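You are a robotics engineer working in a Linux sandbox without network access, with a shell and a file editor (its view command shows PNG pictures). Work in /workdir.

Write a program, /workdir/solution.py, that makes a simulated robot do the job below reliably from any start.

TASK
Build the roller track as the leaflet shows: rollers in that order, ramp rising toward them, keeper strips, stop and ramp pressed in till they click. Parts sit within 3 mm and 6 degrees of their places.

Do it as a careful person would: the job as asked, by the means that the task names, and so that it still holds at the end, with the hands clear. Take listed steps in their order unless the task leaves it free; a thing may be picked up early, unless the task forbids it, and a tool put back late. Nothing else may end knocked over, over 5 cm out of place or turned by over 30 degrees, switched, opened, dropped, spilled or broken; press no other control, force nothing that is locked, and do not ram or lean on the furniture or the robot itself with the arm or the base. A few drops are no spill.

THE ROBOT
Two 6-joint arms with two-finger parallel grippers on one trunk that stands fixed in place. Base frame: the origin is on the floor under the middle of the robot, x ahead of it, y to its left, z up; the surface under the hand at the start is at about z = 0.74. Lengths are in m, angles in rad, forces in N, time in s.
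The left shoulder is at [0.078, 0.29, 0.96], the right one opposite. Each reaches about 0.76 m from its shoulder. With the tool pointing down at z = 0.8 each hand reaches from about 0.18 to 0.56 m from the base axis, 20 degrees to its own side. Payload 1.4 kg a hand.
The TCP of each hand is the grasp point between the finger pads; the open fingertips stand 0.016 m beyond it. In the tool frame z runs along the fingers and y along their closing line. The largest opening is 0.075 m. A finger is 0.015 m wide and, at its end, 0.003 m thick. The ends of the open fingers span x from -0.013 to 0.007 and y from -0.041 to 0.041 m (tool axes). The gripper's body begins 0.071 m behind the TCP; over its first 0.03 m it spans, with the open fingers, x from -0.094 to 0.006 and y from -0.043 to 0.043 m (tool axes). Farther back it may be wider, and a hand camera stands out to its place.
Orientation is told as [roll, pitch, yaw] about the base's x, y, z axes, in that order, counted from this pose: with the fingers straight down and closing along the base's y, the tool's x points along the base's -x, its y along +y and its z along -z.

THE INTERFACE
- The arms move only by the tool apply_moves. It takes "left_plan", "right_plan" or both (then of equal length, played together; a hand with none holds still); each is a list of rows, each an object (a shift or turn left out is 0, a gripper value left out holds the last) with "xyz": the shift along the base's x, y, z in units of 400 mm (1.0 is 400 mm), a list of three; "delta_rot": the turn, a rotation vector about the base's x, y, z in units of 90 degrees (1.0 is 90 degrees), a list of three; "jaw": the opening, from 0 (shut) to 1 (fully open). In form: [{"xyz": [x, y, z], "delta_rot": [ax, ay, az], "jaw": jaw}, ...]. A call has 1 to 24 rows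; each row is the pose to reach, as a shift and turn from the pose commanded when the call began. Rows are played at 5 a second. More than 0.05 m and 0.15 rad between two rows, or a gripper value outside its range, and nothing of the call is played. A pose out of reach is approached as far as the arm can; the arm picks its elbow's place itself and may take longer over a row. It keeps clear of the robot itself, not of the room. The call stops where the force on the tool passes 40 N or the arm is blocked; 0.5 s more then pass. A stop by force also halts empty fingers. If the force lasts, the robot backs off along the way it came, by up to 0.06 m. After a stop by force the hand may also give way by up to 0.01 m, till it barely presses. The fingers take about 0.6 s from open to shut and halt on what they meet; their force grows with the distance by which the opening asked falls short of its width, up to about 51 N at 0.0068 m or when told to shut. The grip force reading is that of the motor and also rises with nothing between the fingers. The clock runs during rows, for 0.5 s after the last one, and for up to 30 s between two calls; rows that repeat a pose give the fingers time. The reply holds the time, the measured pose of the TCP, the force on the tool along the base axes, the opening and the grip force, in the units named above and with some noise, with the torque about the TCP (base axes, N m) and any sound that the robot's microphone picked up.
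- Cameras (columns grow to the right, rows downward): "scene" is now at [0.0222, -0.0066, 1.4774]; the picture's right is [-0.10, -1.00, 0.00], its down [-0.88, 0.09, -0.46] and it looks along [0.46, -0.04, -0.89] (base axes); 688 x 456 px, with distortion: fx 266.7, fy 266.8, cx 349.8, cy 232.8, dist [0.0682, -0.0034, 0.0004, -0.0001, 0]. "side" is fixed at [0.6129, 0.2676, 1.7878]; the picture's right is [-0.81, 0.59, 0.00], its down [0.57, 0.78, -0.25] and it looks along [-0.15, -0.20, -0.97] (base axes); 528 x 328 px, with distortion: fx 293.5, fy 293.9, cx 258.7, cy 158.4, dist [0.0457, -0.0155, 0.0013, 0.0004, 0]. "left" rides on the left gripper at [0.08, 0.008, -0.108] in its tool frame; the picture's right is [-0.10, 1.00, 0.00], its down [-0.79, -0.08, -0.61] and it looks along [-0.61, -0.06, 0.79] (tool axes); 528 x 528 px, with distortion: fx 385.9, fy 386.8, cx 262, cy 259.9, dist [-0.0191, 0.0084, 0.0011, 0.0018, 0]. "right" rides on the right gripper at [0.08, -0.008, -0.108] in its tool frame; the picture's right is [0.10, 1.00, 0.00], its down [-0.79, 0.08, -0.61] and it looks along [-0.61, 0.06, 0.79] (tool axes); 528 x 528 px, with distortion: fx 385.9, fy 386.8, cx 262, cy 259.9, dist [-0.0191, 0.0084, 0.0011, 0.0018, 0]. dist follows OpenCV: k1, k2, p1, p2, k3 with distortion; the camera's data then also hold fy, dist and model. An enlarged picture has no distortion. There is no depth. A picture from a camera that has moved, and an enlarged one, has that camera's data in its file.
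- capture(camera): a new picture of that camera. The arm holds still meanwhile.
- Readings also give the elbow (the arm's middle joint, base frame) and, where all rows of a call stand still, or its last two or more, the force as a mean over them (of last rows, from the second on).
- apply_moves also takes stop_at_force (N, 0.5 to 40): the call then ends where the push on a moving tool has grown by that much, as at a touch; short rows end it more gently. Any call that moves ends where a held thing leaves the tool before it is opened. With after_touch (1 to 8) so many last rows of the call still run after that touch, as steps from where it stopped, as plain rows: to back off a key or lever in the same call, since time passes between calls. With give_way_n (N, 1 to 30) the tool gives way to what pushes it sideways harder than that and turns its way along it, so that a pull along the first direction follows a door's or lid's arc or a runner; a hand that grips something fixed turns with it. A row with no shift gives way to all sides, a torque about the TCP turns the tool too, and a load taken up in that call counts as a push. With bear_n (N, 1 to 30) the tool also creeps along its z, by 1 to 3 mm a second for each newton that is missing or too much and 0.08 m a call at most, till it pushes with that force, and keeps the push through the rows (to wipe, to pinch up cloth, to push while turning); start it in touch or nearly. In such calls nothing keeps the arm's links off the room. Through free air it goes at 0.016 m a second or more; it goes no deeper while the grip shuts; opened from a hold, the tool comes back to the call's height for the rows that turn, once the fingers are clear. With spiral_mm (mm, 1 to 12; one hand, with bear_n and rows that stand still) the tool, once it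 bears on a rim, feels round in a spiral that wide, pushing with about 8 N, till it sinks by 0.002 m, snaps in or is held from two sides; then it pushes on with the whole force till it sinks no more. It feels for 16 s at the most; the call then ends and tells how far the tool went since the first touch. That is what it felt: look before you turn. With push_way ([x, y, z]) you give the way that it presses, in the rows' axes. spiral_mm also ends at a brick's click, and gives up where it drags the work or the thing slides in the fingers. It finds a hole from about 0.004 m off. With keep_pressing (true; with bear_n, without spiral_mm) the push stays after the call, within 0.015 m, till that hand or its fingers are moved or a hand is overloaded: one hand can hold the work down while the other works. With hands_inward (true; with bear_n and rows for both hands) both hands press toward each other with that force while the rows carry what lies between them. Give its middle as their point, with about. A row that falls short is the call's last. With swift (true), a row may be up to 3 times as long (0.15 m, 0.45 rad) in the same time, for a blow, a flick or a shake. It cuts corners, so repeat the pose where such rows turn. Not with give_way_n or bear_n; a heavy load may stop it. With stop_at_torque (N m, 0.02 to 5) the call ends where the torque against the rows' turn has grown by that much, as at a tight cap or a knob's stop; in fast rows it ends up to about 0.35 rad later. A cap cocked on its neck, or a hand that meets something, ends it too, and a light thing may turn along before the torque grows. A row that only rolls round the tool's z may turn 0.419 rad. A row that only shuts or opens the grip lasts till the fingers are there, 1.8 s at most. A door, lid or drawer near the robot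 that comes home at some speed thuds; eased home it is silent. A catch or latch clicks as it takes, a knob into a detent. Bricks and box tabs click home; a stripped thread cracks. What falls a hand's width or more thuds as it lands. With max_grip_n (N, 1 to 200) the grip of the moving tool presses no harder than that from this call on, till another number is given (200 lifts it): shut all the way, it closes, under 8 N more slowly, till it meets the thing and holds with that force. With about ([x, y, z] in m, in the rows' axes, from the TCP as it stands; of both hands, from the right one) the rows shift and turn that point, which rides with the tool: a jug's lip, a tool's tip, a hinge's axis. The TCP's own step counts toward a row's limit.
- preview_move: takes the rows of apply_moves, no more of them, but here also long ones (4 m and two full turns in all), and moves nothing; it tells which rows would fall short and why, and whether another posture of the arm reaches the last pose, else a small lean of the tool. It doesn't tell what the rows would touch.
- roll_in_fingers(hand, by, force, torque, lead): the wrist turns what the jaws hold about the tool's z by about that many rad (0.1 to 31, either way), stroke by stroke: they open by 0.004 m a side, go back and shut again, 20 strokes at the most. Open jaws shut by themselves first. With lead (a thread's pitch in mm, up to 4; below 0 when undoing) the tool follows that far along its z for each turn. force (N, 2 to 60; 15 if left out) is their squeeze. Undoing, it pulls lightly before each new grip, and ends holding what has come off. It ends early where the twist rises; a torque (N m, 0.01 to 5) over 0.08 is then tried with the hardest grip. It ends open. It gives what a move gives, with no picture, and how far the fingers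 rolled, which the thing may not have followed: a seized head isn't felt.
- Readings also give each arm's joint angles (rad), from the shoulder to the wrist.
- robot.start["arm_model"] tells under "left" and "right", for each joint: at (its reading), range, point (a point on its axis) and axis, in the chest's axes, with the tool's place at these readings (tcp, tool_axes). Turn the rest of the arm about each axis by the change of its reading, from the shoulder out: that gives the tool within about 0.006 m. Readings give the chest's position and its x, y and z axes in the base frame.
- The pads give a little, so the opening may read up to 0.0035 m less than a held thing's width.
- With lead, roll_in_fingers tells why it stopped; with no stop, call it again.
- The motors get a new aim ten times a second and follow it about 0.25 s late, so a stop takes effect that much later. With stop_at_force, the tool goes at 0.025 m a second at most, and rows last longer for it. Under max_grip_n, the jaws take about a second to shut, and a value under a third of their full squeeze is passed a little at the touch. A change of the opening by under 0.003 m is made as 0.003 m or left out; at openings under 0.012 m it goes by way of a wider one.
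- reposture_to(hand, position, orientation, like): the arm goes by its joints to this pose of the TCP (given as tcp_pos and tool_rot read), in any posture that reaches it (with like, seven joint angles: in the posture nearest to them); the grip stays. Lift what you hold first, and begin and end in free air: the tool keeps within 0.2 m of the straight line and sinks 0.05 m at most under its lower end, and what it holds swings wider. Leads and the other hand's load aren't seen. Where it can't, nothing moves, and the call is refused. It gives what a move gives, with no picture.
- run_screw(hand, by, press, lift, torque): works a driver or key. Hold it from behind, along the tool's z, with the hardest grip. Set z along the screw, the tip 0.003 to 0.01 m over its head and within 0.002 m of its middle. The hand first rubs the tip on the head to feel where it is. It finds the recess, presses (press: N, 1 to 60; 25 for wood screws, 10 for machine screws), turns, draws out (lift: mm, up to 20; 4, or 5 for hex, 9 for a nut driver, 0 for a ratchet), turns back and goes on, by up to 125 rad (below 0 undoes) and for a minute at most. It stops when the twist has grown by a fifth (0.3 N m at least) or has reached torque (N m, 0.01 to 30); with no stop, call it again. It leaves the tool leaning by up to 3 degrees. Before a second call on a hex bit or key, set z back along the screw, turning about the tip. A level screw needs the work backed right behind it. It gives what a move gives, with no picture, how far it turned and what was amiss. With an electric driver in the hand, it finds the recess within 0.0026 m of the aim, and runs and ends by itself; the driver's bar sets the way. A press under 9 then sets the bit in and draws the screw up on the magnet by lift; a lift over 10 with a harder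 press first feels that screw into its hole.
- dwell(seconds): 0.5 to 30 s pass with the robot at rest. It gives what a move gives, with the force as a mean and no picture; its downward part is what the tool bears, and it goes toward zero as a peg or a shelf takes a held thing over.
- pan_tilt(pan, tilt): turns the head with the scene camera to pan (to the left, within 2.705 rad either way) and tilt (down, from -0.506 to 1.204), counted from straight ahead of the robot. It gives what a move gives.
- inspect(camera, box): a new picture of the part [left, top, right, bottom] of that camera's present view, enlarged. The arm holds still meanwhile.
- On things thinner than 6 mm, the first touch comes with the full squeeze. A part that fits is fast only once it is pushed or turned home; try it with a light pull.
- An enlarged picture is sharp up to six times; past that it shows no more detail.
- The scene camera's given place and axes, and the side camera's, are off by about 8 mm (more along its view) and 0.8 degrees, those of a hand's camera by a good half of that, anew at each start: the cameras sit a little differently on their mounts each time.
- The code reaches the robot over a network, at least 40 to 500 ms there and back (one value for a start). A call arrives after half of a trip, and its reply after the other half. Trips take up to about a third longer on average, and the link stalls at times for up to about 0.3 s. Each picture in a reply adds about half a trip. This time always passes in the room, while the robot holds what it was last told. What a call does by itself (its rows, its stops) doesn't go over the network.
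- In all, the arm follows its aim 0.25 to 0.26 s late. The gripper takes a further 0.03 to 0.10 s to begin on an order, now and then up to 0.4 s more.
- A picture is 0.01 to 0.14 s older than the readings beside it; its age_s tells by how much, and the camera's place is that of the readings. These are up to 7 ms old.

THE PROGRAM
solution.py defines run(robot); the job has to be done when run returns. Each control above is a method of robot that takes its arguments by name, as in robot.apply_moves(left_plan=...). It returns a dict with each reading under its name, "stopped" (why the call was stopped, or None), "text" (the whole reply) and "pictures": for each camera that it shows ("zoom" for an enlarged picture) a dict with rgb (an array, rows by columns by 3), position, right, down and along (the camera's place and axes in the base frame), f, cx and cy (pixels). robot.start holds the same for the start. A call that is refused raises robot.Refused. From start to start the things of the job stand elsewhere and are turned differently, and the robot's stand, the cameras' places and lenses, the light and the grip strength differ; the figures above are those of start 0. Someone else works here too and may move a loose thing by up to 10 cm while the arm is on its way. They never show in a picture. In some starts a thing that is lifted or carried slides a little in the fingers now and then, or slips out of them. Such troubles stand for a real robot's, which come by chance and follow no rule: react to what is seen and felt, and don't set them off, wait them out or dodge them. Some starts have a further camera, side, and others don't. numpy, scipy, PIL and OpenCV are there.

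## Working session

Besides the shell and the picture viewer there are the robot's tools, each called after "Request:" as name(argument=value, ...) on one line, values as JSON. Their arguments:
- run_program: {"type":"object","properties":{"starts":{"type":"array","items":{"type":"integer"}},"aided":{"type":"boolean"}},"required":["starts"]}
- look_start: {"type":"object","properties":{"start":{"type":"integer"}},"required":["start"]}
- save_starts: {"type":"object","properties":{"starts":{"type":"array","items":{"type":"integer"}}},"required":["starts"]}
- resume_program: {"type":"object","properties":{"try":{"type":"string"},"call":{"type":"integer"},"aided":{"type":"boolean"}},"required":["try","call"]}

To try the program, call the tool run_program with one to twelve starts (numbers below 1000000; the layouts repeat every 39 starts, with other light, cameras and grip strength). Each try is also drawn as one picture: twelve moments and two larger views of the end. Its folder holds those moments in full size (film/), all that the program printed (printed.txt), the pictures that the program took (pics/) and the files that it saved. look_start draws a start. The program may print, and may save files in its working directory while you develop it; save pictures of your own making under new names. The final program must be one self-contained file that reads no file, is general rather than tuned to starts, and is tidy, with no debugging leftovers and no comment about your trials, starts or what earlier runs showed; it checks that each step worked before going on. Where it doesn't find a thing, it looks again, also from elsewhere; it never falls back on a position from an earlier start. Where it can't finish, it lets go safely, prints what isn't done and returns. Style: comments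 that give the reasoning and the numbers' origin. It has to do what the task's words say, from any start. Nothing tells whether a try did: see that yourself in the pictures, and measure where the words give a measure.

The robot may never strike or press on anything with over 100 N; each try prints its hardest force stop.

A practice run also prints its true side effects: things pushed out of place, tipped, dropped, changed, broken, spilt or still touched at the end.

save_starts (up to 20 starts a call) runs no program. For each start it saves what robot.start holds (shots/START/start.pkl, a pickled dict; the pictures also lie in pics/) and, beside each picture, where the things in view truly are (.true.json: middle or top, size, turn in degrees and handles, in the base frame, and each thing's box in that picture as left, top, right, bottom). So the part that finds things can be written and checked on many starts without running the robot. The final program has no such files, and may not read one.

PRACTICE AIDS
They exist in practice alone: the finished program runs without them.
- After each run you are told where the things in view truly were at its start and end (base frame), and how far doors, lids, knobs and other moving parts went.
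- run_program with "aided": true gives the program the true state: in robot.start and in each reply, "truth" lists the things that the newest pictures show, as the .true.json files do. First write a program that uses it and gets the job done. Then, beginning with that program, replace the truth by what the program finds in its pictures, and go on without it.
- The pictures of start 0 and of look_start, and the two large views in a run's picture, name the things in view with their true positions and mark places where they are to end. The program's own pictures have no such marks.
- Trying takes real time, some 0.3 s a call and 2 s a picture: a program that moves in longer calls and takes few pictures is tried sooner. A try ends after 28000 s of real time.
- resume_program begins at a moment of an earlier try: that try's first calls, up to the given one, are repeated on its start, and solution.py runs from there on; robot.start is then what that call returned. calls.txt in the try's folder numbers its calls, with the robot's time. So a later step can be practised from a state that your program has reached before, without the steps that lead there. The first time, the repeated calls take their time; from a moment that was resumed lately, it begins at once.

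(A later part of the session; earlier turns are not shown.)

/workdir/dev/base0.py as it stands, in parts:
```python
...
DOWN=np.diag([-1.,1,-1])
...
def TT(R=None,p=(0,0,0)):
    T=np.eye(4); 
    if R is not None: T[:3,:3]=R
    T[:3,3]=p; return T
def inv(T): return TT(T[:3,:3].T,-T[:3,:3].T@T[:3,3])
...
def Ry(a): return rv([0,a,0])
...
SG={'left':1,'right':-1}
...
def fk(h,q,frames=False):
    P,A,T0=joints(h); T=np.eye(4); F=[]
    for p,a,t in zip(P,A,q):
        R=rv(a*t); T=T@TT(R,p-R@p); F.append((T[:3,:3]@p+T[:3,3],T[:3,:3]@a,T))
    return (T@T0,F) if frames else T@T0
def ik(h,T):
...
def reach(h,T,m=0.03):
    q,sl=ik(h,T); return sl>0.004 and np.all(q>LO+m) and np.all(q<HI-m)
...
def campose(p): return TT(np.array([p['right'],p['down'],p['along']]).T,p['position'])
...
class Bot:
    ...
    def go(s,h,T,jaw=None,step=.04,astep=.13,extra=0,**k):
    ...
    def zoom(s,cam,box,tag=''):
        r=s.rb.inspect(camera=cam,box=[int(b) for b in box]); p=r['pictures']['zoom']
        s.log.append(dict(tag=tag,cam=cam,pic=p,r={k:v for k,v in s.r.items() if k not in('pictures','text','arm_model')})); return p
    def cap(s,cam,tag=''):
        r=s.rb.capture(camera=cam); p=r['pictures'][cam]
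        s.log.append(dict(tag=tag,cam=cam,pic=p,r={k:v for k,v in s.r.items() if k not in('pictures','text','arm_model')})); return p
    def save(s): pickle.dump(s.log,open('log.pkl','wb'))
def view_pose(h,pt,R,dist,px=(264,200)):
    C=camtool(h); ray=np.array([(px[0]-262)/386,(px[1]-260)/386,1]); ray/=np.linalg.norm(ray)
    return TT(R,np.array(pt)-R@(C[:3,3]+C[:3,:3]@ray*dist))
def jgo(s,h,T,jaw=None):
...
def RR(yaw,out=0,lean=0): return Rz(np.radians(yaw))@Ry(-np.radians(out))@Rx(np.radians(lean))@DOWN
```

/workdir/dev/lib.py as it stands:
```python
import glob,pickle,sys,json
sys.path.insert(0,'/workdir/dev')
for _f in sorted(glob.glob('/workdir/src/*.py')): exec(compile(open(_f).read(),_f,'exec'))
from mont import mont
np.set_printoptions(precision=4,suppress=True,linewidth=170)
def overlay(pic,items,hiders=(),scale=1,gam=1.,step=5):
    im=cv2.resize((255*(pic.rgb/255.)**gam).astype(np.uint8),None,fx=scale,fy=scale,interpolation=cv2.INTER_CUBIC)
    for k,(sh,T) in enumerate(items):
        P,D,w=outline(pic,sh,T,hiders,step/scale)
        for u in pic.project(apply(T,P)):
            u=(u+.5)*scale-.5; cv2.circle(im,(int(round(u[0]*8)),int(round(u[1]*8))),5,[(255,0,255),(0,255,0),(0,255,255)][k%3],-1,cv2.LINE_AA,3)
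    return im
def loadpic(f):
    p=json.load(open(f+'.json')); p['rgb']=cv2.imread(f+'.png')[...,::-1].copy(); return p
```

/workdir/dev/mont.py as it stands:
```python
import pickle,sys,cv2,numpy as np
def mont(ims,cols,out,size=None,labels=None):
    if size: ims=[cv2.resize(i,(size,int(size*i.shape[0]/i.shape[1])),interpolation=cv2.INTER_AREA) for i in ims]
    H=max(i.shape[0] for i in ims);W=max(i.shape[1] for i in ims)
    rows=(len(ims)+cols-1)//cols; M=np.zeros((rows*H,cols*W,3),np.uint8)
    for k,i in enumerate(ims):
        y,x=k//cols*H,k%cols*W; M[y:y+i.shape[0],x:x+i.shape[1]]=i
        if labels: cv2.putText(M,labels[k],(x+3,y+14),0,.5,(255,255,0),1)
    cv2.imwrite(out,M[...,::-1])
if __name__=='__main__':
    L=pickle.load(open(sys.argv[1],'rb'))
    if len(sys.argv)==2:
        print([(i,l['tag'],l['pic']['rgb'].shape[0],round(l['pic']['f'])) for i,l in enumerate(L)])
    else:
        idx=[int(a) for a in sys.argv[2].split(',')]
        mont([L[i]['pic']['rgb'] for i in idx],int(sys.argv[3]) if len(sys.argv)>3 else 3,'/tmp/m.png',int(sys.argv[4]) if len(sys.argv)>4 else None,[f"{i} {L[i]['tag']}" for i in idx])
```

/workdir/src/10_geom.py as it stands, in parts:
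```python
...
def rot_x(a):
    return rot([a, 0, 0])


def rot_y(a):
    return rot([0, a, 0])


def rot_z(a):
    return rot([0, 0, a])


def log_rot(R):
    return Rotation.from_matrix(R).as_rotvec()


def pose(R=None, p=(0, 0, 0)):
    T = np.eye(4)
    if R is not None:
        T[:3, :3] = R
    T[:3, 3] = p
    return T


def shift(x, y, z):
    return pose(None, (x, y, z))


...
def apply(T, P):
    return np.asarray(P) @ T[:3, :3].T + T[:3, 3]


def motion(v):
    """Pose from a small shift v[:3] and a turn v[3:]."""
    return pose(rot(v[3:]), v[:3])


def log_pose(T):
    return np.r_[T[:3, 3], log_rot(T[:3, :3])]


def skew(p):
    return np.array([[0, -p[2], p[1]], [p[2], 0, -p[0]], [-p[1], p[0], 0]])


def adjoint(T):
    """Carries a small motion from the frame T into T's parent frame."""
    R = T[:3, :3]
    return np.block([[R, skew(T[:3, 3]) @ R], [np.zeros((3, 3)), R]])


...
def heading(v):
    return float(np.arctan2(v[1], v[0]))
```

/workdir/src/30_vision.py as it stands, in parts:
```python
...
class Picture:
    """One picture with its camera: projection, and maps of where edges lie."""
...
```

```bash
cd /workdir; cat > src/15_arm.py <<'E'

# ---------------------------------------------------------------- the arm's geometry

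# Ranges, and the joints' places at zero angles (from robot.start["arm_model"]; the same for both
# arms but mirrored).
Q_LOW = np.array([-2.583, -1.535, 0.035, -1.535, 0.035, -2.059])
Q_HIGH = np.array([3.019, 2.059, 3.054, 1.535, 3.106, 2.059])
UPPER_ARM, FOREARM, WRIST_LINK = 0.264, float(np.hypot(0.06, 0.245)), 0.074
WRIST_TO_TCP = np.array([0.044, 0.0, 0.1663])  # tool axes


def chain(hand, q):
    """Tool pose, and a point on and the direction of each joint's axis, at joint angles q."""
    s = SIDE[hand]
    points = np.array([[0.06, 0.3 * s, 0.96], [0.08, 0.3 * s, 0.96], [0.08, 0.3 * s, 1.224],
                       [0.02, 0.3 * s, 1.469], [0.02, 0.3 * s, 1.543], [0.02, 0.3 * s, 1.543]])
    axes = np.array([[0, 0, -s], [0, 1, 0], [0, 1, 0], [0, 1, 0], [-s, 0, 0], [0, 1, 0]], float)
    T = np.eye(4)
    for i in range(6):
        R = rot(axes[i] * q[i])
        T = T @ pose(R, points[i] - R @ points[i])
        points[i], axes[i] = apply(T, points[i]), T[:3, :3] @ axes[i]
    return T @ pose([[1, 0, 0], [0, 0, -s], [0, s, 0]], [0.064, 0.1337 * s, 1.543]), points, axes


def joint_angles(hand, T):
    """Joint angles for the tool pose T, elbow up, and by how much the arm could still stretch."""
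    s = SIDE[hand]
    R = T[:3, :3]
    W = T[:3, 3] - R @ WRIST_TO_TCP - [0.06, 0.3 * s, 0.96]
    swing = heading(W)
    L = rot_z(-swing) @ R
    q5 = np.arccos(np.clip(-s * L[1, 2], -1, 1))
    pitch = np.arctan2(L[0, 2], L[2, 2]) % (2 * np.pi)
    out = np.hypot(W[0], W[1]) - 0.02 - WRIST_LINK * np.sin(pitch)
    high = W[2] - WRIST_LINK * np.cos(pitch)
    span = np.hypot(out, high)
    bend = np.arccos(np.clip((span ** 2 - UPPER_ARM ** 2 - FOREARM ** 2) / (2 * UPPER_ARM * FOREARM), -1, 1))
    q2 = np.arctan2(out, high) - np.arctan2(FOREARM * np.sin(bend), UPPER_ARM + FOREARM * np.cos(bend))
    q3 = bend + np.arctan2(0.06, 0.245)
    q6 = np.arctan2(*(np.array([np.cos(pitch), 0, -np.sin(pitch)]) @ L)[[1, 0]]) * s
    return np.array([-s * swing, q2, q3, pitch - q2 - q3, q5, q6]), UPPER_ARM + FOREARM - span

E
cat > dev/t.py <<'E'
exec(open('dev/lib.py').read())
from scipy.optimize import least_squares
out=pickle.load(open('dev/cal.pkl','rb'))
def q6(r,h): q=r[h+'_joint angles']; return np.array([q[0],q[1],*q[3:]])
for s in out:
  for h in HANDS:
    D=[o for o in out[s] if o[0]==h]
    Q=np.array([q6(o[5],h) for o in D])
    tools=[pose(rot_z(rp[2])@rot_y(rp[1])@rot_x(rp[0])@DOWN,o[5][h+'_tcp_pos']) for o in D for rp in [o[5][h+'_tool_rot']]]
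    print('ikerr',np.abs([joint_angles(h,chain(h,q)[0])[0]-q for q in Q]).max())
    M1=[inv(chain(h,q)[0])@o[6] for q,o in zip(Q,D)]; M2=[inv(t)@o[6] for t,o in zip(tools,D)]
    for M in(M1,M2): 
        v=np.array([log_pose(M[0]@np.eye(4)@inv(M[0])@m@inv(M[0])) for m in M]); print(s,h,np.mean([m[:3,3] for m in M],0),np.std([m[:3,3] for m in M],0),v[:,3:].std(0))
    print('   cmd-q',np.round(np.std([joint_angles(h,o[8])[0]-q for q,o in zip(Q,D)],0),4),np.round(np.mean([joint_angles(h,o[8])[0]-q for q,o in zip(Q,D)],0),4))
E
python3 dev/t.py
```

```text
ikerr 3.1086244689504383e-15
0 left [ 0.0809  0.0082 -0.1071] [0.0006 0.001  0.0003] [0.0013 0.0013 0.0011]
0 left [ 0.0809  0.0082 -0.1071] [0.0006 0.0009 0.0003] [0.0011 0.0014 0.001 ]
   cmd-q [0.0057 0.0118 0.0095 0.0071 0.0066 0.0064] [ 0.0008 -0.0002  0.0005 -0.0013 -0.0004  0.    ]
ikerr 2.886579864025407e-15
0 right [ 0.0799 -0.0071 -0.1076] [0.0006 0.0005 0.0003] [0.001  0.0011 0.0015]
0 right [ 0.0798 -0.0071 -0.1075] [0.0007 0.0005 0.0003] [0.001  0.001  0.0012]
   cmd-q [0.0059 0.0135 0.0103 0.0073 0.0085 0.0085] [ 0.001  -0.0044  0.0026 -0.0017  0.002   0.0004]
ikerr 4.218847493575595e-15
8 left [ 0.0795  0.0069 -0.1071] [0.0007 0.0005 0.0003] [0.0021 0.0012 0.0009]
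8 left [ 0.0795  0.0069 -0.1071] [0.0008 0.0006 0.0003] [0.0015 0.0009 0.0011]
   cmd-q [0.0051 0.0123 0.0102 0.0061 0.0064 0.0064] [ 0.0002  0.0026 -0.0028  0.0002 -0.0017  0.0008]
ikerr 3.774758283725532e-15
8 right [ 0.0804 -0.0081 -0.1076] [0.0004 0.0006 0.0003] [0.0017 0.0014 0.0013]
8 right [ 0.0804 -0.0081 -0.1076] [0.0004 0.0006 0.0002] [0.0012 0.0015 0.0013]
   cmd-q [0.0043 0.0135 0.0105 0.0077 0.0088 0.0075] [ 0.0014 -0.0024 -0.001  -0.0002  0.0039  0.002 ]
ikerr 3.3306690738754696e-15
13 left [ 0.0809  0.0078 -0.107 ] [0.0005 0.0011 0.0005] [0.0012 0.0017 0.0014]
13 left [ 0.0811  0.0078 -0.107 ] [0.0005 0.0012 0.0004] [0.0014 0.0017 0.0012]
   cmd-q [0.0057 0.0153 0.0113 0.0119 0.0068 0.007 ] [ 0.0009  0.0014 -0.0039  0.0003  0.001   0.0003]
ikerr 4.6629367034256575e-15
13 right [ 0.0802 -0.007  -0.1074] [0.0008 0.0008 0.0003] [0.0011 0.0013 0.0017]
13 right [ 0.0803 -0.007  -0.1074] [0.0008 0.0007 0.0004] [0.0009 0.0011 0.0016]
   cmd-q [0.0046 0.011  0.0083 0.0081 0.0078 0.0095] [-0.0008 -0.0009  0.0022 -0.0011  0.0017  0.0013]
```

```bash
cd /workdir; cat > dev/t.py <<'E'
exec(open('dev/lib.py').read())
for h in HANDS:
    M=[];E=[]
    for s in range(39):
        st=pickle.load(open(f'shots/{s}/start.pkl','rb')); m=st['arm_model'][h]; q=np.array(m['at'])[[0,1,3,4,5,6]]
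        T=chain(h,q)[0]; C=inv(T)@Picture(st['pictures'][h],h).told; M.append(log_pose(C)); E.append(np.r_[np.array(st[h+'_tcp_pos'])-T[:3,3],np.array(st[h+'_joint angles'])[[0,1,3,4,5,6]]-q,st['chest position']])
    print(np.mean(M,0),np.std(M,0)); print(np.mean(E,0),np.std(E,0)); print(np.array(M[:4])); print(rot(np.mean(M,0)[3:]))
E
python3 dev/t.py
```

```text
[ 0.0798  0.0076 -0.1069 -0.4963 -0.5476  1.6021] [0.0013 0.0009 0.0004 0.0009 0.001  0.0008]
[ 0.     -0.0001 -0.      0.0001 -0.0001  0.      0.0002 -0.0001 -0.     -0.      0.      0.96  ] [0.0001 0.0001 0.0001 0.0005 0.0005 0.0006 0.0006 0.0006 0.0006 0.0001 0.0001 0.0001]
[[ 0.0809  0.0083 -0.107  -0.497  -0.5491  1.603 ]
 [ 0.0795  0.009  -0.1071 -0.4964 -0.5472  1.6024]
 [ 0.0791  0.0063 -0.107  -0.4957 -0.5467  1.6021]
 [ 0.0783  0.0068 -0.1067 -0.4962 -0.5479  1.6024]]
[[-0.098  -0.787  -0.6091]
 [ 0.9952 -0.0775 -0.06  ]
 [-0.     -0.6121  0.7908]]
[ 0.08   -0.0079 -0.1075 -0.5335 -0.4839  1.4159] [0.0007 0.0008 0.0001 0.0009 0.001  0.0008]
[-0.0001 -0.0001  0.     -0.0001  0.0001 -0.     -0.0001  0.      0.     -0.      0.      0.96  ] [0.0001 0.0001 0.0001 0.0007 0.0005 0.0006 0.0007 0.0006 0.0007 0.0001 0.0001 0.0001]
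[[ 0.0798 -0.0069 -0.1074 -0.5341 -0.4853  1.417 ]
 [ 0.0791 -0.0074 -0.1075 -0.5338 -0.4836  1.4161]
 [ 0.0805 -0.009  -0.1076 -0.533  -0.4825  1.4159]
 [ 0.0792 -0.009  -0.1073 -0.5333 -0.4842  1.4164]]
[[ 0.097  -0.7871 -0.6092]
 [ 0.9953  0.0767  0.0594]
 [-0.0001 -0.6121  0.7908]]
```

```bash
cd /workdir; cat > dev/t.py <<'E'
exec(open('dev/lib.py').read())
from scipy.optimize import least_squares
out=pickle.load(open('dev/cal.pkl','rb'))
def q6(r,h): q=r[h+'_joint angles']; return np.array([q[0],q[1],*q[3:]])
MT={'left':pose(rot([-0.4963,-0.5476,1.6021]),[.08,.0077,-.107]),'right':pose(rot([-0.5335,-0.4839,1.4159]),[.08,-.0079,-.1075])}
def torques(h,q):
    T,P,A=chain(h,q)
    ms=[(1.2,(P[1]+P[2])/2,2),(1.0,(P[2]+P[3])/2,3),(.4,(P[3]+P[4])/2,4),(.35,P[4],5),(.8,apply(T,[-.03,0,-.09]),6)]
    return np.array([sum(np.cross(p-P[i],[0,0,-9.81*m])@A[i] for m,p,k in ms if k>i) for i in range(6)])
for mode in ('read','told'):
 for feats in ('off','off+comp','off+comp+back','off+comp+back+gs'):
  R=[]
  for s in out:
   for h in HANDS:
    D=[o for o in out[s] if o[0]==h]
    Q=np.array([q6(o[5],h) if mode=='read' else joint_angles(h,o[6]@inv(MT[h]))[0] for o in D])
    lag=np.array([joint_angles(h,o[8])[0] for o in D])-Q; lag-=np.median(lag,0)
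    TQ=np.array([torques(h,q) for q in Q])
    def res(x,raw=False):
        o=[]
        for q,tq,lg,d in zip(Q,TQ,lag,D):
            qq=q+x[:6]*.03
            if 'comp' in feats: qq=qq+x[15:21]*.01*tq
            if 'back' in feats: qq=qq-x[21:27]*.003*np.tanh(lg/.003)
            if 'gs' in feats: qq=qq+x[27:33]*.003*np.tanh(tq/.05)
            T=chain(h,qq)[0]; C=T@MT[h]@motion(x[6:12]*np.array([.004]*3+[.007]*3))
            Tc=d[7]@motion(x[12:15]@np.eye(6)[[0,1,5]]*np.array([.0005]*3+[.005]*3))
            e=log_pose(inv(inv(C)@Tc)@d[2])
            if raw:
                Tm=Tc@inv(d[2])@inv(C)@T; o.append(np.r_[Tm[:3,3]-T[:3,3],log_rot(Tm[:3,:3]@T[:3,:3].T)])
            else:
                A=adjoint(inv(Tc)@T); S=np.linalg.inv(d[3])+A@np.diag([.0004**2]*3+[.002**2]*3)@A.T
                o.append(np.linalg.solve(np.linalg.cholesky(S),e))
        return np.array(o) if raw else np.r_[np.concatenate(o),x]
    z=least_squares(res,np.zeros(33)); r=res(z.x,True); R.append(r)
    if feats.endswith('gs'): print(s,h[0],'off',np.round(z.x[:6]*.03/DEG,2),'comp',np.round(z.x[15:21]*10,1),'back',np.round(z.x[21:27]*3,1),'gs',np.round(z.x[27:]*3,1),'mount',np.round(z.x[6:9]*4,1),np.round(z.x[9:12]*.007/DEG,2))
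  R=np.vstack(R); print(mode,feats,'rms mm',R[:,:3].std(0)*1e3,'deg',R[:,3:].std(0)/DEG)
E
python3 dev/t.py
```

```text
read off rms mm [1.7229 1.4524 1.35  ] deg [0.3253 0.5113 0.196 ]
read off+comp rms mm [1.6699 1.4396 1.2629] deg [0.3303 0.5349 0.1954]
read off+comp+back rms mm [1.6297 1.2149 1.1983] deg [0.316  0.5417 0.151 ]
0 l off [-1.24  0.22 -1.46  2.34 -0.06  1.83] comp [ 0.   0.3  5.6  9.3 -6.2 -1.2] back [ 4.1  0.8 -0.4  1.1  1.8  2.1] gs [ 0.   0.  -0.3 -1.1  0.5 -1.3] mount [-0.8 -1.   1.9] [-0.18  0.18  0.03]
0 r off [ 0.2  -1.38  0.28 -1.59  0.63 -0.19] comp [-0.   1.8  3.2  6.2  2.8  3. ] back [ 3.1  0.  -1.  -0.3  0.7  0.4] gs [-0.  -0.2  0.   0.7  0.5  4. ] mount [-0.6  1.5  6.6] [-0.21 -0.13 -0.09]
8 l off [-0.08 -1.63  0.59 -2.01 -0.54 -0.13] comp [ 0.   2.3  2.2 11.2  1.6 -0.7] back [2.8 0.3 0.6 0.9 2.4 0.7] gs [ 0.  -0.3  0.1 -0.6  0.2 -0.8] mount [ 0.7 -1.  -6.4] [-0.86  0.21  0.14]
8 r off [-0.41 -0.82 -0.32 -0.8  -0.85 -0.98] comp [-0.   1.1  4.5  4.3  4.2  1.8] back [ 2.9  0.1  0.5  2.3  0.3 -0.2] gs [ 0.  -0.1 -0.1  0.3  0.2  2.6] mount [ 2.4  3.6 -3.5] [ 0.06  0.1  -0.06]
13 l off [-1.87  1.61 -4.69  5.79  0.58  1.45] comp [ -0.   -0.5  10.3  34.8 -12.4  -1.1] back [ 3.1 -2.4 -5.5 -3.6  3.3  1.4] gs [-0.   0.3 -0.8 -3.1  0.6 -1.6] mount [-0.3 -1.4 -0.8] [0.21 0.42 0.21]
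13 r off [-1.3   1.8  -2.15  4.17 -1.23 -2.22] comp [-0.  -1.8  2.4  3.3 -8.9  3.4] back [ 4.9 -0.3 -2.1  2.3 -0.7  1.5] gs [ 0.   0.3 -0.4  0.9 -2.8  4.3] mount [-0.   1.3 -0.1] [-0.04  0.06 -0.1 ]
read off+comp+back+gs rms mm [1.6457 1.2029 1.1914] deg [0.315  0.5338 0.1441]
told off rms mm [1.6655 1.5211 1.3637] deg [0.3153 0.5137 0.1869]
told off+comp rms mm [1.6205 1.4967 1.2829] deg [0.3248 0.5348 0.1862]
told off+comp+back rms mm [1.5493 1.2593 1.2126] deg [0.3089 0.5433 0.1275]
0 l off [-1.26  0.18 -1.52  2.68 -0.02  1.84] comp [  0.    0.3   4.6   9.7 -10.1  -0.8] back [4.5 1.  0.8 1.8 1.4 1.6] gs [-0.   0.  -0.3  0.3  0.7 -0.7] mount [-0.8 -1.8  2.8] [-0.14  0.15  0.01]
0 r off [ 0.11 -1.51  0.48 -1.58  0.6  -0.26] comp [0.  1.9 2.9 7.  3.  2.8] back [ 2.9  0.4 -0.1  0.3  0.7  0.1] gs [-0.  -0.3  0.1 -0.1  0.3  3.3] mount [-0.7  1.2  6.7] [-0.2  -0.12 -0.09]
8 l off [-0.18 -1.8   0.78 -1.64 -0.52 -0.13] comp [-0.   2.4  1.2 12.7 -0.3 -0.4] back [3.  0.4 0.8 0.9 1.7 0.8] gs [-0.  -0.3  0.1 -0.3  0.7 -0.1] mount [ 0.7 -2.  -5.6] [-0.87  0.17  0.12]
8 r off [-0.44 -0.66  0.08 -0.35 -0.97 -1.03] comp [0.  1.1 1.1 8.1 4.9 2.2] back [3.4 0.7 0.5 2.2 1.  0.4] gs [-0.  -0.1  0.   0.1  0.3  2.3] mount [ 2.1  2.6 -2.6] [ 0.09  0.12 -0.04]
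13 l off [-1.98  1.52 -4.11  5.95  0.47  1.44] comp [  0.   -0.4   7.5  33.  -20.   -1.1] back [ 4.2 -1.9 -4.9 -3.2  3.1  1.8] gs [ 0.   0.3 -0.7 -2.3  1.9 -2.1] mount [-0.8 -2.1 -0.4] [0.26 0.47 0.25]
13 r off [-1.5   1.97 -2.37  4.19 -1.18 -2.21] comp [  0.   -2.    3.    1.8 -10.6   2.7] back [ 5.4 -0.7 -1.1  2.2 -1.5  1.8] gs [-0.   0.3 -0.4  1.9 -1.9  3.1] mount [-0.4  1.  -0.7] [-0.05  0.09 -0.07]
told off+comp+back+gs rms mm [1.5601 1.2421 1.2049] deg [0.3075 0.5394 0.1209]
```

```bash
cd /workdir; cat > dev/t.py <<'E'
exec(open('dev/lib.py').read())
out=pickle.load(open('dev/cal.pkl','rb'))
def q6(r,h): q=r[h+'_joint angles']; return np.array([q[0],q[1],*q[3:]])
MT={'left':pose(rot([-0.4963,-0.5476,1.6021]),[.08,.0077,-.107]),'right':pose(rot([-0.5335,-0.4839,1.4159]),[.08,-.0079,-.1075])}
def torques(h,q):
    T,P,A=chain(h,q)
    ms=[(1.2,(P[1]+P[2])/2,2),(1.0,(P[2]+P[3])/2,3),(.4,(P[3]+P[4])/2,4),(.35,P[4],5),(.8,apply(T,[-.03,0,-.09]),6)]
    return np.array([sum(np.cross(p-P[i],[0,0,-9.81*m])@A[i] for m,p,k in ms if k>i) for i in range(6)])
def feats(h,q,lag):
    T,P,A=chain(h,q); J=np.vstack([np.cross(A,T[:3,3]-P).T,A.T]); tq=torques(h,q); R=T[:3,:3]
    B=np.block([[R,0*R],[0*R,R]]); W=np.vstack([-skew(T[:3,3]-[.06,.3*SIDE[h],.96]),np.eye(3)])
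    F={'off':J*.05,'mount':B@adjoint(MT[h])*([.004]*3+[.007]*3),'comp':J*tq*.01,'back':J*np.tanh(lag/.003)*.003,'gs':J*np.tanh(tq/.05)*.01,'gain':J*q*.03,
       'sin':np.c_[J*np.sin(q),J*np.cos(q)]*.03,'sin2':np.c_[J*np.sin(2*q),J*np.cos(2*q)]*.03,'sin3':np.c_[J*np.sin(3*q),J*np.cos(3*q)]*.03,'base':np.c_[np.eye(6)[:,:3]*.005,W*.02],'rotb':np.eye(6)[:,3:]*.05,'rott':B[:,3:]*.05,'trt':B[:,:3]*.005,'trb':np.eye(6)[:,:3]*.005,
       'rotq':np.hstack([np.eye(6)[:,3:]*x*.03 for x in q]),'rottq':np.hstack([B[:,3:]*x*.03 for x in q])}
    for i in range(6): F['gs%d'%i]=(J*np.tanh(tq/.05)*.02)[:,i:i+1]
    return F
data={}
for s in out:
   for h in HANDS:
    D=[o for o in out[s] if o[0]==h]; Q=np.array([joint_angles(h,o[6]@inv(MT[h]))[0] for o in D])
    lag=np.array([joint_angles(h,o[8])[0] for o in D])-Q; lag-=np.median(lag,0)
    Y=[];Fs=[]
    for q,l,d in zip(Q,lag,D):
        T=chain(h,q)[0]; Tm=d[7]@inv(d[2])@inv(MT[h]); Y.append(np.r_[Tm[:3,3]-T[:3,3],log_rot(Tm[:3,:3]@T[:3,:3].T)]); Fs.append(feats(h,q,l))
    data[s,h]=(np.array(Y),Fs,Q)
W=np.array([1/.0005]*3+[1/.002]*3)
def test(keys,show=False):
    R=[]
    for k,(Y,Fs,Q) in data.items():
        A=np.array([np.hstack([F[k] for k in keys]) for F in Fs]); Aw=A*W[:,None]; Yw=Y*W
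        H=np.einsum('nij,nik->njk',Aw,Aw); g=np.einsum('nij,ni->nj',Aw,Yw); I=np.eye(A.shape[2])
        for i in range(16): R.append(Y[i]-A[i]@np.linalg.solve(H.sum(0)-H[i]+I,g.sum(0)-g[i]))
    R=np.array(R); print('%-40s'%'+'.join(keys),np.round(np.sqrt((R[:,:3]**2).mean(0))*1e3,2),np.round(np.sqrt((R[:,3:]**2).mean(0))/DEG,2))
if __name__=='__main__':
  test(['off','mount','back'])
  for k in 'comp gs gain sin sin2 sin3 base rotb rott trb rotq rottq'.split(): test(['off','mount','back',k])
  test(['rotb','mount','back','trb']);test(['rott','mount','back','trb']); test(['rotb','rott','mount','back','trb','comp'])
  Y,Fs,Q=data[13,'left']
  for y,q in zip(Y,Q): print(np.round(q,2),np.round(y[:3]*1e3,1),np.round(y[3:]/DEG,2))
E
python3 dev/t.py; cp dev/t.py dev/errmodel.py
```

```text
off+mount+back                           [2.78 2.99 2.31] [0.47 0.67 0.19]
off+mount+back+comp                      [2.37 2.81 1.93] [0.53 0.73 0.21]
off+mount+back+gs                        [2.49 2.83 2.29] [0.51 0.73 0.19]
off+mount+back+gain                      [2.5  2.25 2.01] [0.53 0.72 0.34]
off+mount+back+sin                       [2.55 2.28 2.23] [0.54 0.74 0.39]
off+mount+back+sin2                      [2.48 2.34 2.36] [0.54 0.76 0.38]
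off+mount+back+sin3                      [2.43 2.52 2.45] [0.54 0.76 0.34]
off+mount+back+base                      [2.07 1.71 1.65] [0.37 0.68 0.14]
off+mount+back+rotb                      [2.79 2.92 2.27] [0.43 0.67 0.18]
off+mount+back+rott                      [2.78 2.99 2.31] [0.47 0.67 0.19]
off+mount+back+trb                       [2.14 1.77 1.69] [0.42 0.68 0.16]
off+mount+back+rotq                      [2.8  2.84 2.43] [0.49 0.85 0.18]
off+mount+back+rottq                     [2.77 2.94 2.26] [0.67 0.76 0.25]
rotb+mount+back+trb                      [2.86 3.15 3.09] [0.88 0.71 0.22]
rott+mount+back+trb                      [3.26 3.37 3.24] [1.71 1.92 0.62]
rotb+rott+mount+back+trb+comp            [2.14 1.74 2.13] [0.44 0.72 0.21]
[ 0.77  0.57  1.37  1.16  1.62 -0.13] [ 6.  20.3  3.5] [4.67 3.48 2.24]
[ 0.26  0.49  1.64  1.11  1.2  -0.02] [1.4 8.6 5.6] [2.52 5.6  1.6 ]
[ 0.38  0.64  1.31  1.36  1.3  -0.04] [2.4 7.8 7.4] [3.6  4.71 2.  ]
[0.76 0.87 1.19 0.83 1.23 0.1 ] [ 6.6 24.1 -3.3] [5.33 4.55 2.09]
[ 0.87  0.19  2.26  0.24  1.78 -0.31] [ 6.  24.5 -8.5] [4.31 3.89 2.14]
[0.83 0.41 1.71 1.   1.83 0.88] [ 3.9 16.6  1.5] [4.5  3.16 1.86]
[ 0.67  0.07  2.06  0.76  1.68 -0.87] [ 2.8 18.5 -2.8] [3.7  4.22 1.92]
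[ 0.51  0.36  1.73  0.87  1.24 -1.  ] [-11.5  20.   -2.2] [2.45 0.29 2.14]
[0.45 0.21 2.21 0.46 1.45 1.42] [ 1.1 10.4 -5.6] [2.77 5.73 1.93]
[0.71 0.63 1.28 1.37 1.67 1.44] [ 6.3 13.3  2.9] [4.49 3.69 2.26]
[ 0.78  0.39  1.68  0.86  1.57 -0.79] [ 5.5 23.9 -3.4] [5.31 3.57 2.4 ]
[0.75 0.25 1.95 0.82 1.77 1.98] [-0.9 15.8  0.9] [2.11 2.49 1.38]
[0.62 0.42 1.62 1.09 1.58 0.81] [ 2.6 13.4  2.8] [3.97 4.21 1.87]
[ 0.61  0.54  1.52  0.88  1.12 -0.47] [ -0.3   8.1 -12. ] [3.77 3.88 1.92]
[0.53 0.17 2.28 0.3  1.46 0.42] [-1.2 14.5 -6.4] [3.19 5.45 1.81]
[ 0.4   0.01  2.4   0.29  1.2  -0.84] [ -0.1  14.8 -10.1] [2.49 5.87 1.94]
[0.69 0.71 1.4  1.07 1.57 0.68] [ 4.3 17.3  2.9] [4.53 4.13 2.13]
[0.7  0.67 1.41 1.05 1.57 0.7 ] [ 3.2 15.   3.5] [4.38 3.85 1.92]
[0.69 0.67 1.4  1.05 1.57 0.69] [ 5.  17.9  3.3] [4.4  3.95 2.25]
[0.7  0.71 1.39 1.07 1.57 0.7 ] [ 3.  15.5  2.9] [4.6  4.12 1.88]
[0.69 0.68 1.41 1.05 1.57 0.7 ] [ 4.3 16.7  3.1] [4.5  3.99 2.15]
[0.69 0.69 1.39 1.06 1.57 0.69] [ 3.1 16.3  3. ] [4.68 4.11 1.87]
```

```bash
cd /workdir; python3 - <<'E'
s=open('dev/errmodel.py').read()
s=s[:s.index('W=np.array')]
s=s.replace("Y=[];Fs=[]","Y=[];Fs=[];Cs=[]").replace("Fs.append(feats(h,q,l))","Fs.append(feats(h,q,l)); Ad=adjoint(shift(*-T[:3,3])@d[7]); Cs.append(Ad@np.linalg.inv(d[3])@Ad.T)").replace("(np.array(Y),Fs,Q)","(np.array(Y),Fs,Q,np.array(Cs),[d[4] for d in D])")
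s+='''
def test(keys,show=False):
    R=[]
    for k,(Y,Fs,Q,C,sh) in data.items():
        A=np.array([np.hstack([F[k] for k in keys]) for F in Fs]); Wm=np.linalg.inv(np.linalg.cholesky(C+np.diag([.0003**2]*3+[.001**2]*3)))
        Aw=Wm@A; Yw=(Wm@Y[...,None])[...,0]; w=np.ones(len(Y)); I=np.eye(A.shape[2])
        for it in range(8):
            H=np.einsum('n,nij,nik->njk',w,Aw,Aw); g=np.einsum('n,nij,ni->nj',w,Aw,Yw); x=np.linalg.solve(H.sum(0)+I,g.sum(0)); w=1/(1+((Yw-Aw@x)**2).sum(1)/30)
        r=np.array([Y[i]-A[i]@np.linalg.solve(H.sum(0)-H[i]+I,g.sum(0)-g[i]) for i in range(16)]); R+=list(r)
        if show:
            o=0
            print(k,'bad',[(i,round(w[i],2),round(sh[i],2)) for i in range(len(w)) if w[i]<.4])
            for kk in keys:
                n=Fs[0][kk].shape[1]; print('    ',kk,np.round(x[o:o+n],2)); o+=n
    R=np.array(R); print('%-40s'%'+'.join(keys),np.round(np.median(abs(R[:,:3]),0)*1.48e3,2),np.round(np.median(abs(R[:,3:]),0)*1.48/DEG,2))
if __name__=='__main__':
  b=['off','mount','back']
  test(b)
  for k in 'comp gs gain base trb'.split(): test(b+[k])
  b+=['base']
  for k in 'comp gs gain sin sin2 rotq rottq'.split(): test(b+[k])
  test(b+['comp'],True)
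  print(np.sqrt(np.median(np.diagonal(data[0,'left'][3],axis1=1,axis2=2),0))*([1e3]*3+[1/DEG]*3))
'''
open('dev/errmodel.py','w').write(s)
E
python3 dev/errmodel.py
```

```text
off+mount+back                           [1.37 1.03 1.62] [0.36 0.37 0.13]
off+mount+back+comp                      [1.1  1.27 1.03] [0.36 0.39 0.12]
off+mount+back+gs                        [1.35 1.07 1.62] [0.35 0.37 0.09]
off+mount+back+gain                      [1.06 0.96 0.99] [0.37 0.42 0.2 ]
off+mount+back+base                      [0.67 0.54 0.45] [0.16 0.24 0.11]
off+mount+back+trb                       [1.06 0.64 0.86] [0.27 0.32 0.1 ]
off+mount+back+base+comp                 [0.81 0.43 0.46] [0.12 0.22 0.08]
off+mount+back+base+gs                   [0.66 0.53 0.42] [0.14 0.22 0.08]
off+mount+back+base+gain                 [0.81 0.53 0.43] [0.15 0.31 0.1 ]
off+mount+back+base+sin                  [0.81 0.51 0.37] [0.15 0.31 0.11]
off+mount+back+base+sin2                 [0.81 0.49 0.43] [0.15 0.31 0.1 ]
off+mount+back+base+rotq                 [0.79 0.48 0.51] [0.19 0.29 0.11]
off+mount+back+base+rottq                [0.79 0.53 0.49] [0.24 0.22 0.12]
(0, 'left') bad []
     off [-0.01  0.08  0.02  0.79 -0.11  0.69]
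     mount [-0.11 -0.34  0.54 -0.27  0.06 -0.04]
     back [-1.12 -0.4  -0.26 -0.47 -0.41 -0.35]
     base [ 2.68  0.34 -0.06  0.04 -0.97  0.  ]
     comp [0.   0.09 0.27 1.01 1.61 0.27]
(0, 'right') bad []
     off [ 0.    0.24  0.1  -0.67  0.14 -0.07]
     mount [-0.25  0.32  1.94  0.31 -0.14 -0.07]
     back [-1.   -0.23  0.01  0.08 -0.33 -0.15]
     base [-0.66 -0.12  0.49  0.27 -1.09  0.  ]
     comp [0.   0.07 0.24 0.88 1.92 0.59]
(8, 'left') bad []
     off [-0.11 -0.02  0.21 -0.7  -0.29 -0.01]
     mount [ 0.2  -0.67 -1.12 -1.93  0.37  0.22]
     back [-1.04 -0.22 -0.17 -0.24 -0.5  -0.29]
     base [-0.92  0.28  0.57  0.1  -0.67  0.04]
     comp [0.   0.1  0.07 1.04 1.24 0.41]
(8, 'right') bad []
     off [-0.11  0.08  0.13 -0.25 -0.39 -0.36]
     mount [ 0.51  0.69 -0.6   0.64  0.36  0.07]
     back [-1.1  -0.23 -0.12 -0.48 -0.43 -0.19]
     base [ 0.07  0.03  0.24  0.13 -0.58 -0.05]
     comp [0.   0.05 0.07 0.95 1.53 0.62]
(13, 'left') bad [(2, np.float64(0.2), np.float64(0.72)), (7, np.float64(0.06), np.float64(0.64)), (11, np.float64(0.06), np.float64(0.59)), (13, np.float64(0.02), np.float64(0.59))]
     off [-0.02 -0.07 -0.12  1.96  0.04  0.69]
     mount [-0.03  0.29 -1.47  0.39  0.71  0.43]
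     back [-1.15 -0.62 -0.14 -0.44 -0.65 -0.35]
     base [ 4.98 -0.09 -1.13 -0.09 -0.83  0.01]
     comp [0.   0.13 0.29 1.06 1.72 0.27]
(13, 'right') bad [(2, np.float64(0.14), np.float64(0.56))]
     off [-0.06  0.76 -0.17  1.03 -0.51 -0.79]
     mount [-0.25  0.4  -0.59  0.03  0.47  0.29]
     back [-1.17 -0.33 -0.09 -0.38 -0.05 -0.43]
     base [ 3.21 -0.47  0.52  0.01 -1.03 -0.02]
     comp [ 0.   -0.11  0.26  0.8   1.3   1.23]
off+mount+back+base+comp                 [0.81 0.43 0.46] [0.12 0.22 0.08]
[0.2563 0.2472 0.26   0.1037 0.151  0.0497]
```

```bash
cd /workdir
cat > dev/e3.py <<'E'
def run(robot):
    b=Bot(robot)
    park={h:TT(DOWN,[.25,.45*SG[h],1.0]) for h in SG}
    b.jgo('left',park['left'])
    h='right'
    def zoomat(cam,pt,w,tag):
        p=b.r['pictures'].get(cam) if False else None
        p=b.cap(cam,tag+'_full'); c=inv(campose(p))@np.r_[pt,1]; u=p['f']*c[:2]/c[2]+[p['cx'],p['cy']]; w=w*p['f']/c[2]/2
        b.zoom(cam,[u[0]-w,u[1]-w*.66,u[0]+w,u[1]+w*.66] if cam=='scene' else [u[0]-w,u[1]-w,u[0]+w,u[1]+w],tag)
    robot.pan_tilt(pan=0,tilt=.7)
    for tag,p,R,jaw in (('g_side',[.42,-.02,1.0],RR(90,0,0)@np.eye(3),1),('g_front',[.42,-.05,1.05],RR(0,45,0),1),('g_front0',[.42,-.05,1.05],RR(0,45,0),0),('g_side2',[.45,-.0,1.05],Ry(-.8)@RR(90,0,0),1)):
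        T=TT(R,p); print(tag,reach(h,T)); b.jgo(h,T,jaw); b.go(h,T,jaw,extra=3); zoomat('scene',(T@[-.02,0,-.1,1])[:3],.5,tag)
        if tag=='g_side':
            Tl=view_pose('left',(T@[-.02,0,-.05,1])[:3],RR(-90,50),.33,(264,230)); print(reach('left',Tl)); 
            if reach('left',Tl): b.jgo('left',Tl); b.cap('left','g_left'); b.jgo('left',park['left'])
    # own fingers over the mat
    T=TT(RR(-20,-5),[.3,-.5,.80]); b.jgo(h,TT(RR(-20,-5),[.3,-.5,.9])); b.jgo(h,T,1)
    for jaw in(1,.75,.5,.17,0):
        b.go(h,T,jaw,extra=4); b.cap(h,'own%g'%jaw); print(jaw,b.r['right_finger_gap'],b.r['right_finger_force'])
    b.zoom(h,[200,170,330,300],'own0z')
    b.go(h,T,1,extra=4)
    r=robot.capture(camera='right'); print(list(r))
    V=[('right','roll_r',[.372,-.335,.763],0,-3,.21,[(264,200,130)]),
    ('right','roll_r2',[.305,-.335,.763],60,15,.21,[(264,200,130)]),
    ('right','rack',[.40,-.335,.763],80,0,.3,[(264,170,400)]),
    ('right','strip_end',[.49,-.236,.763],90,30,.26,[(264,250,100)]),
    ('right','strip_top',[.49,-.22,.763],20,10,.22,[(264,200,160)]),
    ('right','lying_end',[.62,-.165,.745],70,40,.33,[(264,250,90)]),
    ('right','block',[.335,0.03,.75],80,0,.21,[(264,200,90)]),
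    ('right','block2',[.327,-.175,.75],88,0,.21,[(264,200,90)]),
    ('right','stop3',[.251,-.124,.751],-64,10,.21,[(264,200,180)])]
    for h,tag,pt,yaw,out,d,boxes in V:
        T=view_pose(h,pt,RR(yaw,out),d,boxes[0][:2])
        if not reach(h,T): print('no',tag); continue
        up=b.cmd[h].copy(); up[2,3]=max(up[2,3],.85); b.jgo(h,up)
        up=T.copy(); up[2,3]=max(up[2,3],.85); b.jgo(h,up); b.jgo(h,T)
        for u,v,w in boxes: b.zoom(h,[u-w/2,v-w/2,u+w/2,v+w/2],tag)
    T=TT(RR(0,5),[.42,-.1,.86]); b.jgo(h,T); q0=ik(h,T)[0]; S=[]
    for d in [.03,0,.004,.008,.012,.016,.02,.024,.028,.032,.028,.024,.02,.016,.012,.008,.004,0,-.004,-.03,-.03,-.03]:
        b.go(h,fk(h,q0+d*np.array([1,1,-1,1,1,1]))); x=(q6(b.r,h)-q0)*[1,1,-1,1,1,1]; print('%.3f'%d,np.round(x*1e3,1),b.r['time_s'],b.r['right_ft_force'])
    for k in range(3):
        r=robot.dwell(seconds=2); print(np.round((q6(r,h)-q0)*[1,1,-1,1,1,1]*1e3,1))
    b.save()
E
cat dev/base0.py dev/e3.py > solution.py
```

```text
(no output)
```

Request:
run_program(starts=[0], aided=true)

```text
start 0: the program crashed; ended at 65 s after 45 calls; force stops 0; side effects: none; picture: runs/006_start0/film.png
truly, at the start (base frame, m): track channel middle [0.367, 0.03, 0.756], turned -92.0 degrees; plain roller middle [0.306, 0.335, 0.763], turned 0.0 degrees; brake roller middle [0.372, -0.335, 0.763], turned 0.0 degrees; plain roller middle [0.437, 0.335, 0.763], turned 0.0 degrees; plain roller middle [0.504, 0.335, 0.763], turned 0.0 degrees; brake roller middle [0.503, -0.335, 0.763], turned 0.0 degrees; plain roller middle [0.437, -0.335, 0.763], turned 0.0 degrees; plain roller middle [0.305, -0.335, 0.763], turned 0.0 degrees; entry roller middle [0.371, 0.335, 0.763], turned 0.0 degrees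; keeper strip middle [0.635, 0.174, 0.745], turned 91.0 degrees; keeper strip middle [0.486, 0.136, 0.763], turned 73.0 degrees; keeper strip middle [0.49, -0.135, 0.763], turned -90.0 degrees; keeper strip middle [0.603, -0.068, 0.745], turned 101.0 degrees; carton stop middle [0.251, -0.124, 0.751], turned -154.0 degrees; entry ramp middle [0.257, 0.185, 0.755], turned -75.0 degrees
truly, at the end (base frame, m): track channel middle [0.367, 0.03, 0.756], turned -92.0 degrees; plain roller middle [0.306, 0.335, 0.763], turned 0.0 degrees; brake roller middle [0.372, -0.335, 0.763], turned 0.0 degrees; plain roller middle [0.437, 0.335, 0.763], turned 0.0 degrees; plain roller middle [0.504, 0.335, 0.763], turned 0.0 degrees; brake roller middle [0.503, -0.335, 0.763], turned 0.0 degrees; plain roller middle [0.437, -0.335, 0.763], turned 0.0 degrees; plain roller middle [0.305, -0.335, 0.763], turned 0.0 degrees; entry roller middle [0.371, 0.335, 0.763], turned 0.0 degrees; keeper strip middle [0.635, 0.174, 0.745], turned 91.0 degrees; keeper strip middle [0.486, 0.136, 0.763], turned 73.0 degrees; keeper strip middle [0.49, -0.135, 0.763], turned -90.0 degrees; keeper strip middle [0.603, -0.068, 0.745], turned 101.0 degrees; carton stop middle [0.251, -0.124, 0.751], turned -154.0 degrees; entry ramp middle [0.257, 0.185, 0.755], turned -75.0 degrees; folding rule middle [0.729, -0.57, 0.757], turned -10.0 degrees
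g_side False
False
g_front True
g_front0 True
g_side2 True
1 0.0749 0.1
0.75 0.0562 0.1
0.5 0.0382 0.1
0.17 0.013 0.0
0 0.0 38.9
['stopped', 'text', 'taken', 'truth', 'pictures']
Traceback (most recent call last):
  File "solution.py", line 128, in run
    for u,v,w in boxes: b.zoom(h,[u-w/2,v-w/2,u+w/2,v+w/2],tag)
                        ~~~~~~^^^^^^^^^^^^^^^^^^^^^^^^^^^^^^^^^
  File "solution.py", line 65, in zoom
    r=s.rb.inspect(camera=cam,box=[int(b) for b in box]); p=r['pictures']['zoom']
Refused: -30 is not a number from 0 to 528
```

```bash
cd /workdir; sed -i 's/\[(264,170,400)\]/[(264,200,400)]/; s/(.g_side.,\[.42,-.02,1.0\],RR(90,0,0)@np.eye(3),1)/("g_side",[.40,-.12,0.93],RR(90,0,0),1)/' dev/e3.py; sed -i 's/RR(-90,50),.33,(264,230))/RR(0,45),.33,(264,230))/' dev/e3.py; python3 - <<'E'
s=open('/workdir/dev/e3.py').read()
s=s.replace("if tag=='g_side':","if 0:")
open('/workdir/dev/e3.py','w').write(s)
E
cat dev/base0.py dev/e3.py > solution.py
```

```text
(no output)
```

Request:
run_program(starts=[0], aided=true)

```text
start 0: the program ran to its end; ended at 139 s after 96 calls; force stops 0; side effects: none; picture: runs/007_start0/film.png
truly, at the start (base frame, m): track channel middle [0.367, 0.03, 0.756], turned -92.0 degrees; plain roller middle [0.306, 0.335, 0.763], turned 0.0 degrees; brake roller middle [0.372, -0.335, 0.763], turned 0.0 degrees; plain roller middle [0.437, 0.335, 0.763], turned 0.0 degrees; plain roller middle [0.504, 0.335, 0.763], turned 0.0 degrees; brake roller middle [0.503, -0.335, 0.763], turned 0.0 degrees; plain roller middle [0.437, -0.335, 0.763], turned 0.0 degrees; plain roller middle [0.305, -0.335, 0.763], turned 0.0 degrees; entry roller middle [0.371, 0.335, 0.763], turned 0.0 degrees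; keeper strip middle [0.635, 0.174, 0.745], turned 91.0 degrees; keeper strip middle [0.486, 0.136, 0.763], turned 73.0 degrees; keeper strip middle [0.49, -0.135, 0.763], turned -90.0 degrees; keeper strip middle [0.603, -0.068, 0.745], turned 101.0 degrees; carton stop middle [0.251, -0.124, 0.751], turned -154.0 degrees; entry ramp middle [0.257, 0.185, 0.755], turned -75.0 degrees
truly, at the end (base frame, m): track channel middle [0.367, 0.03, 0.756], turned -92.0 degrees; plain roller middle [0.306, 0.335, 0.763], turned 0.0 degrees; brake roller middle [0.372, -0.335, 0.763], turned 0.0 degrees; plain roller middle [0.437, 0.335, 0.763], turned 0.0 degrees; plain roller middle [0.504, 0.335, 0.763], turned 0.0 degrees; brake roller middle [0.503, -0.335, 0.763], turned 0.0 degrees; plain roller middle [0.437, -0.335, 0.763], turned 0.0 degrees; plain roller middle [0.305, -0.335, 0.763], turned 0.0 degrees; entry roller middle [0.371, 0.335, 0.763], turned 0.0 degrees; keeper strip middle [0.635, 0.174, 0.745], turned 91.0 degrees; keeper strip middle [0.486, 0.136, 0.763], turned 73.0 degrees; keeper strip middle [0.49, -0.135, 0.763], turned -90.0 degrees; keeper strip middle [0.603, -0.068, 0.745], turned 101.0 degrees; carton stop middle [0.251, -0.124, 0.751], turned -154.0 degrees; entry ramp middle [0.257, 0.185, 0.755], turned -75.0 degrees; track layout card middle [0.793, -0.212, 0.873], turned -92.0 degrees
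g_side True
g_front True
g_front0 True
g_side2 True
1 0.0749 0.1
0.75 0.0562 0.0
0.5 0.0382 0.1
0.17 0.013 0.2
0 0.0 39.1
['stopped', 'text', 'taken', 'truth', 'pictures']
0.030 [24.5 17.1 22.4 22.4 24.4 24. ] 106.4 [-3.1, -3.1, -0.7]
0.000 [10.5 14.1 -0.6 -3.6  7.4 10. ] 107.5 [1.9, 1.3, 0.6]
0.004 [10.5 14.1 -0.6 -1.6  9.4 10. ] 108.6 [1.8, 1.2, -0.6]
0.008 [10.5 14.1 -0.6 -1.6  9.4 12. ] 109.8 [-0.1, 0.0, -0.3]
0.012 [12.5 14.1 -0.6  2.4 10.4 12. ] 110.9 [-0.2, 0.2, -0.5]
0.016 [14.5 14.1 -0.6  2.4 10.4 12. ] 112.0 [-1.3, -0.7, 0.2]
0.020 [15.5 16.1 15.4 17.4 10.4 12. ] 113.1 [-1.2, -1.2, -0.5]
0.024 [15.5 16.1 15.4 17.4 10.4 12. ] 114.2 [-1.3, -2.7, -0.3]
0.028 [22.5 16.1 15.4 21.4 19.4 16. ] 115.4 [-2.3, -1.4, -0.3]
0.032 [28.5 19.1 22.4 22.4 26.4 26. ] 116.6 [-3.0, -2.7, 0.2]
0.028 [26.5 21.1 27.4 29.4 26.4 26. ] 117.7 [-1.8, -1.2, -0.4]
0.024 [26.5 19.1 25.4 22.4 24.4 26. ] 119.0 [2.0, 1.4, -0.1]
0.020 [22.5 19.1 25.4 24.4 24.4 24. ] 120.2 [-0.5, -0.7, 0.4]
0.016 [22.5 19.1 18.4 16.4 23.4 24. ] 121.3 [0.5, 0.9, -1.2]
0.012 [19.5 19.1 18.4 16.4 23.4 23. ] 122.4 [1.7, 1.9, 0.4]
0.008 [12.5 19.1 16.4 12.4 14.4 12. ] 123.5 [1.2, 1.5, -0.2]
0.004 [10.5 19.1 16.4 12.4 14.4  9. ] 124.6 [-0.9, 0.4, -0.2]
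0.000 [ 5.5 16.1  6.4  5.4 10.4  7. ] 125.7 [3.2, 1.9, -0.1]
-0.004 [ 3.5 17.1  6.4  5.4 10.4  5. ] 126.8 [1.8, 1.4, -0.3]
-0.030 [-24.5 -13.9 -25.6 -24.6 -17.6 -24. ] 128.0 [0.9, 0.7, -0.1]
-0.030 [-24.5 -13.9 -25.6 -24.6 -15.6 -24. ] 129.1 [1.7, 1.1, -1.0]
-0.030 [-24.5 -13.9 -25.6 -24.6 -15.6 -24. ] 130.2 [1.6, 1.1, -0.5]
[-25.5 -13.9 -25.6 -24.6 -17.6 -24. ]
[-25.5 -15.9 -25.6 -24.6 -17.6 -24. ]
[-25.5 -15.9 -25.6 -24.6 -17.6 -24. ]
```

```bash
cd /workdir; python3 dev/mont.py runs/007_start0/log.pkl;  python3 dev/mont.py runs/007_start0/log.pkl 1,3,5,7 2
```

```text
[(0, 'g_side_full', 456, 267), (1, 'g_side', 452, 808), (2, 'g_front_full', 456, 267), (3, 'g_front', 452, 672), (4, 'g_front0_full', 456, 267), (5, 'g_front0', 452, 672), (6, 'g_side2_full', 456, 267), (7, 'g_side2', 452, 698), (8, 'own1', 528, 386), (9, 'own0.75', 528, 386), (10, 'own0.5', 528, 386), (11, 'own0.17', 528, 386), (12, 'own0', 528, 386), (13, 'own0z', 528, 1564), (14, 'roll_r', 528, 1562), (15, 'roll_r2', 528, 1562), (16, 'rack', 528, 504), (17, 'strip_end', 528, 2036), (18, 'strip_top', 528, 1268), (19, 'lying_end', 528, 2261), (20, 'block', 528, 2259), (21, 'block2', 528, 2259), (22, 'stop3', 528, 1127)]
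```

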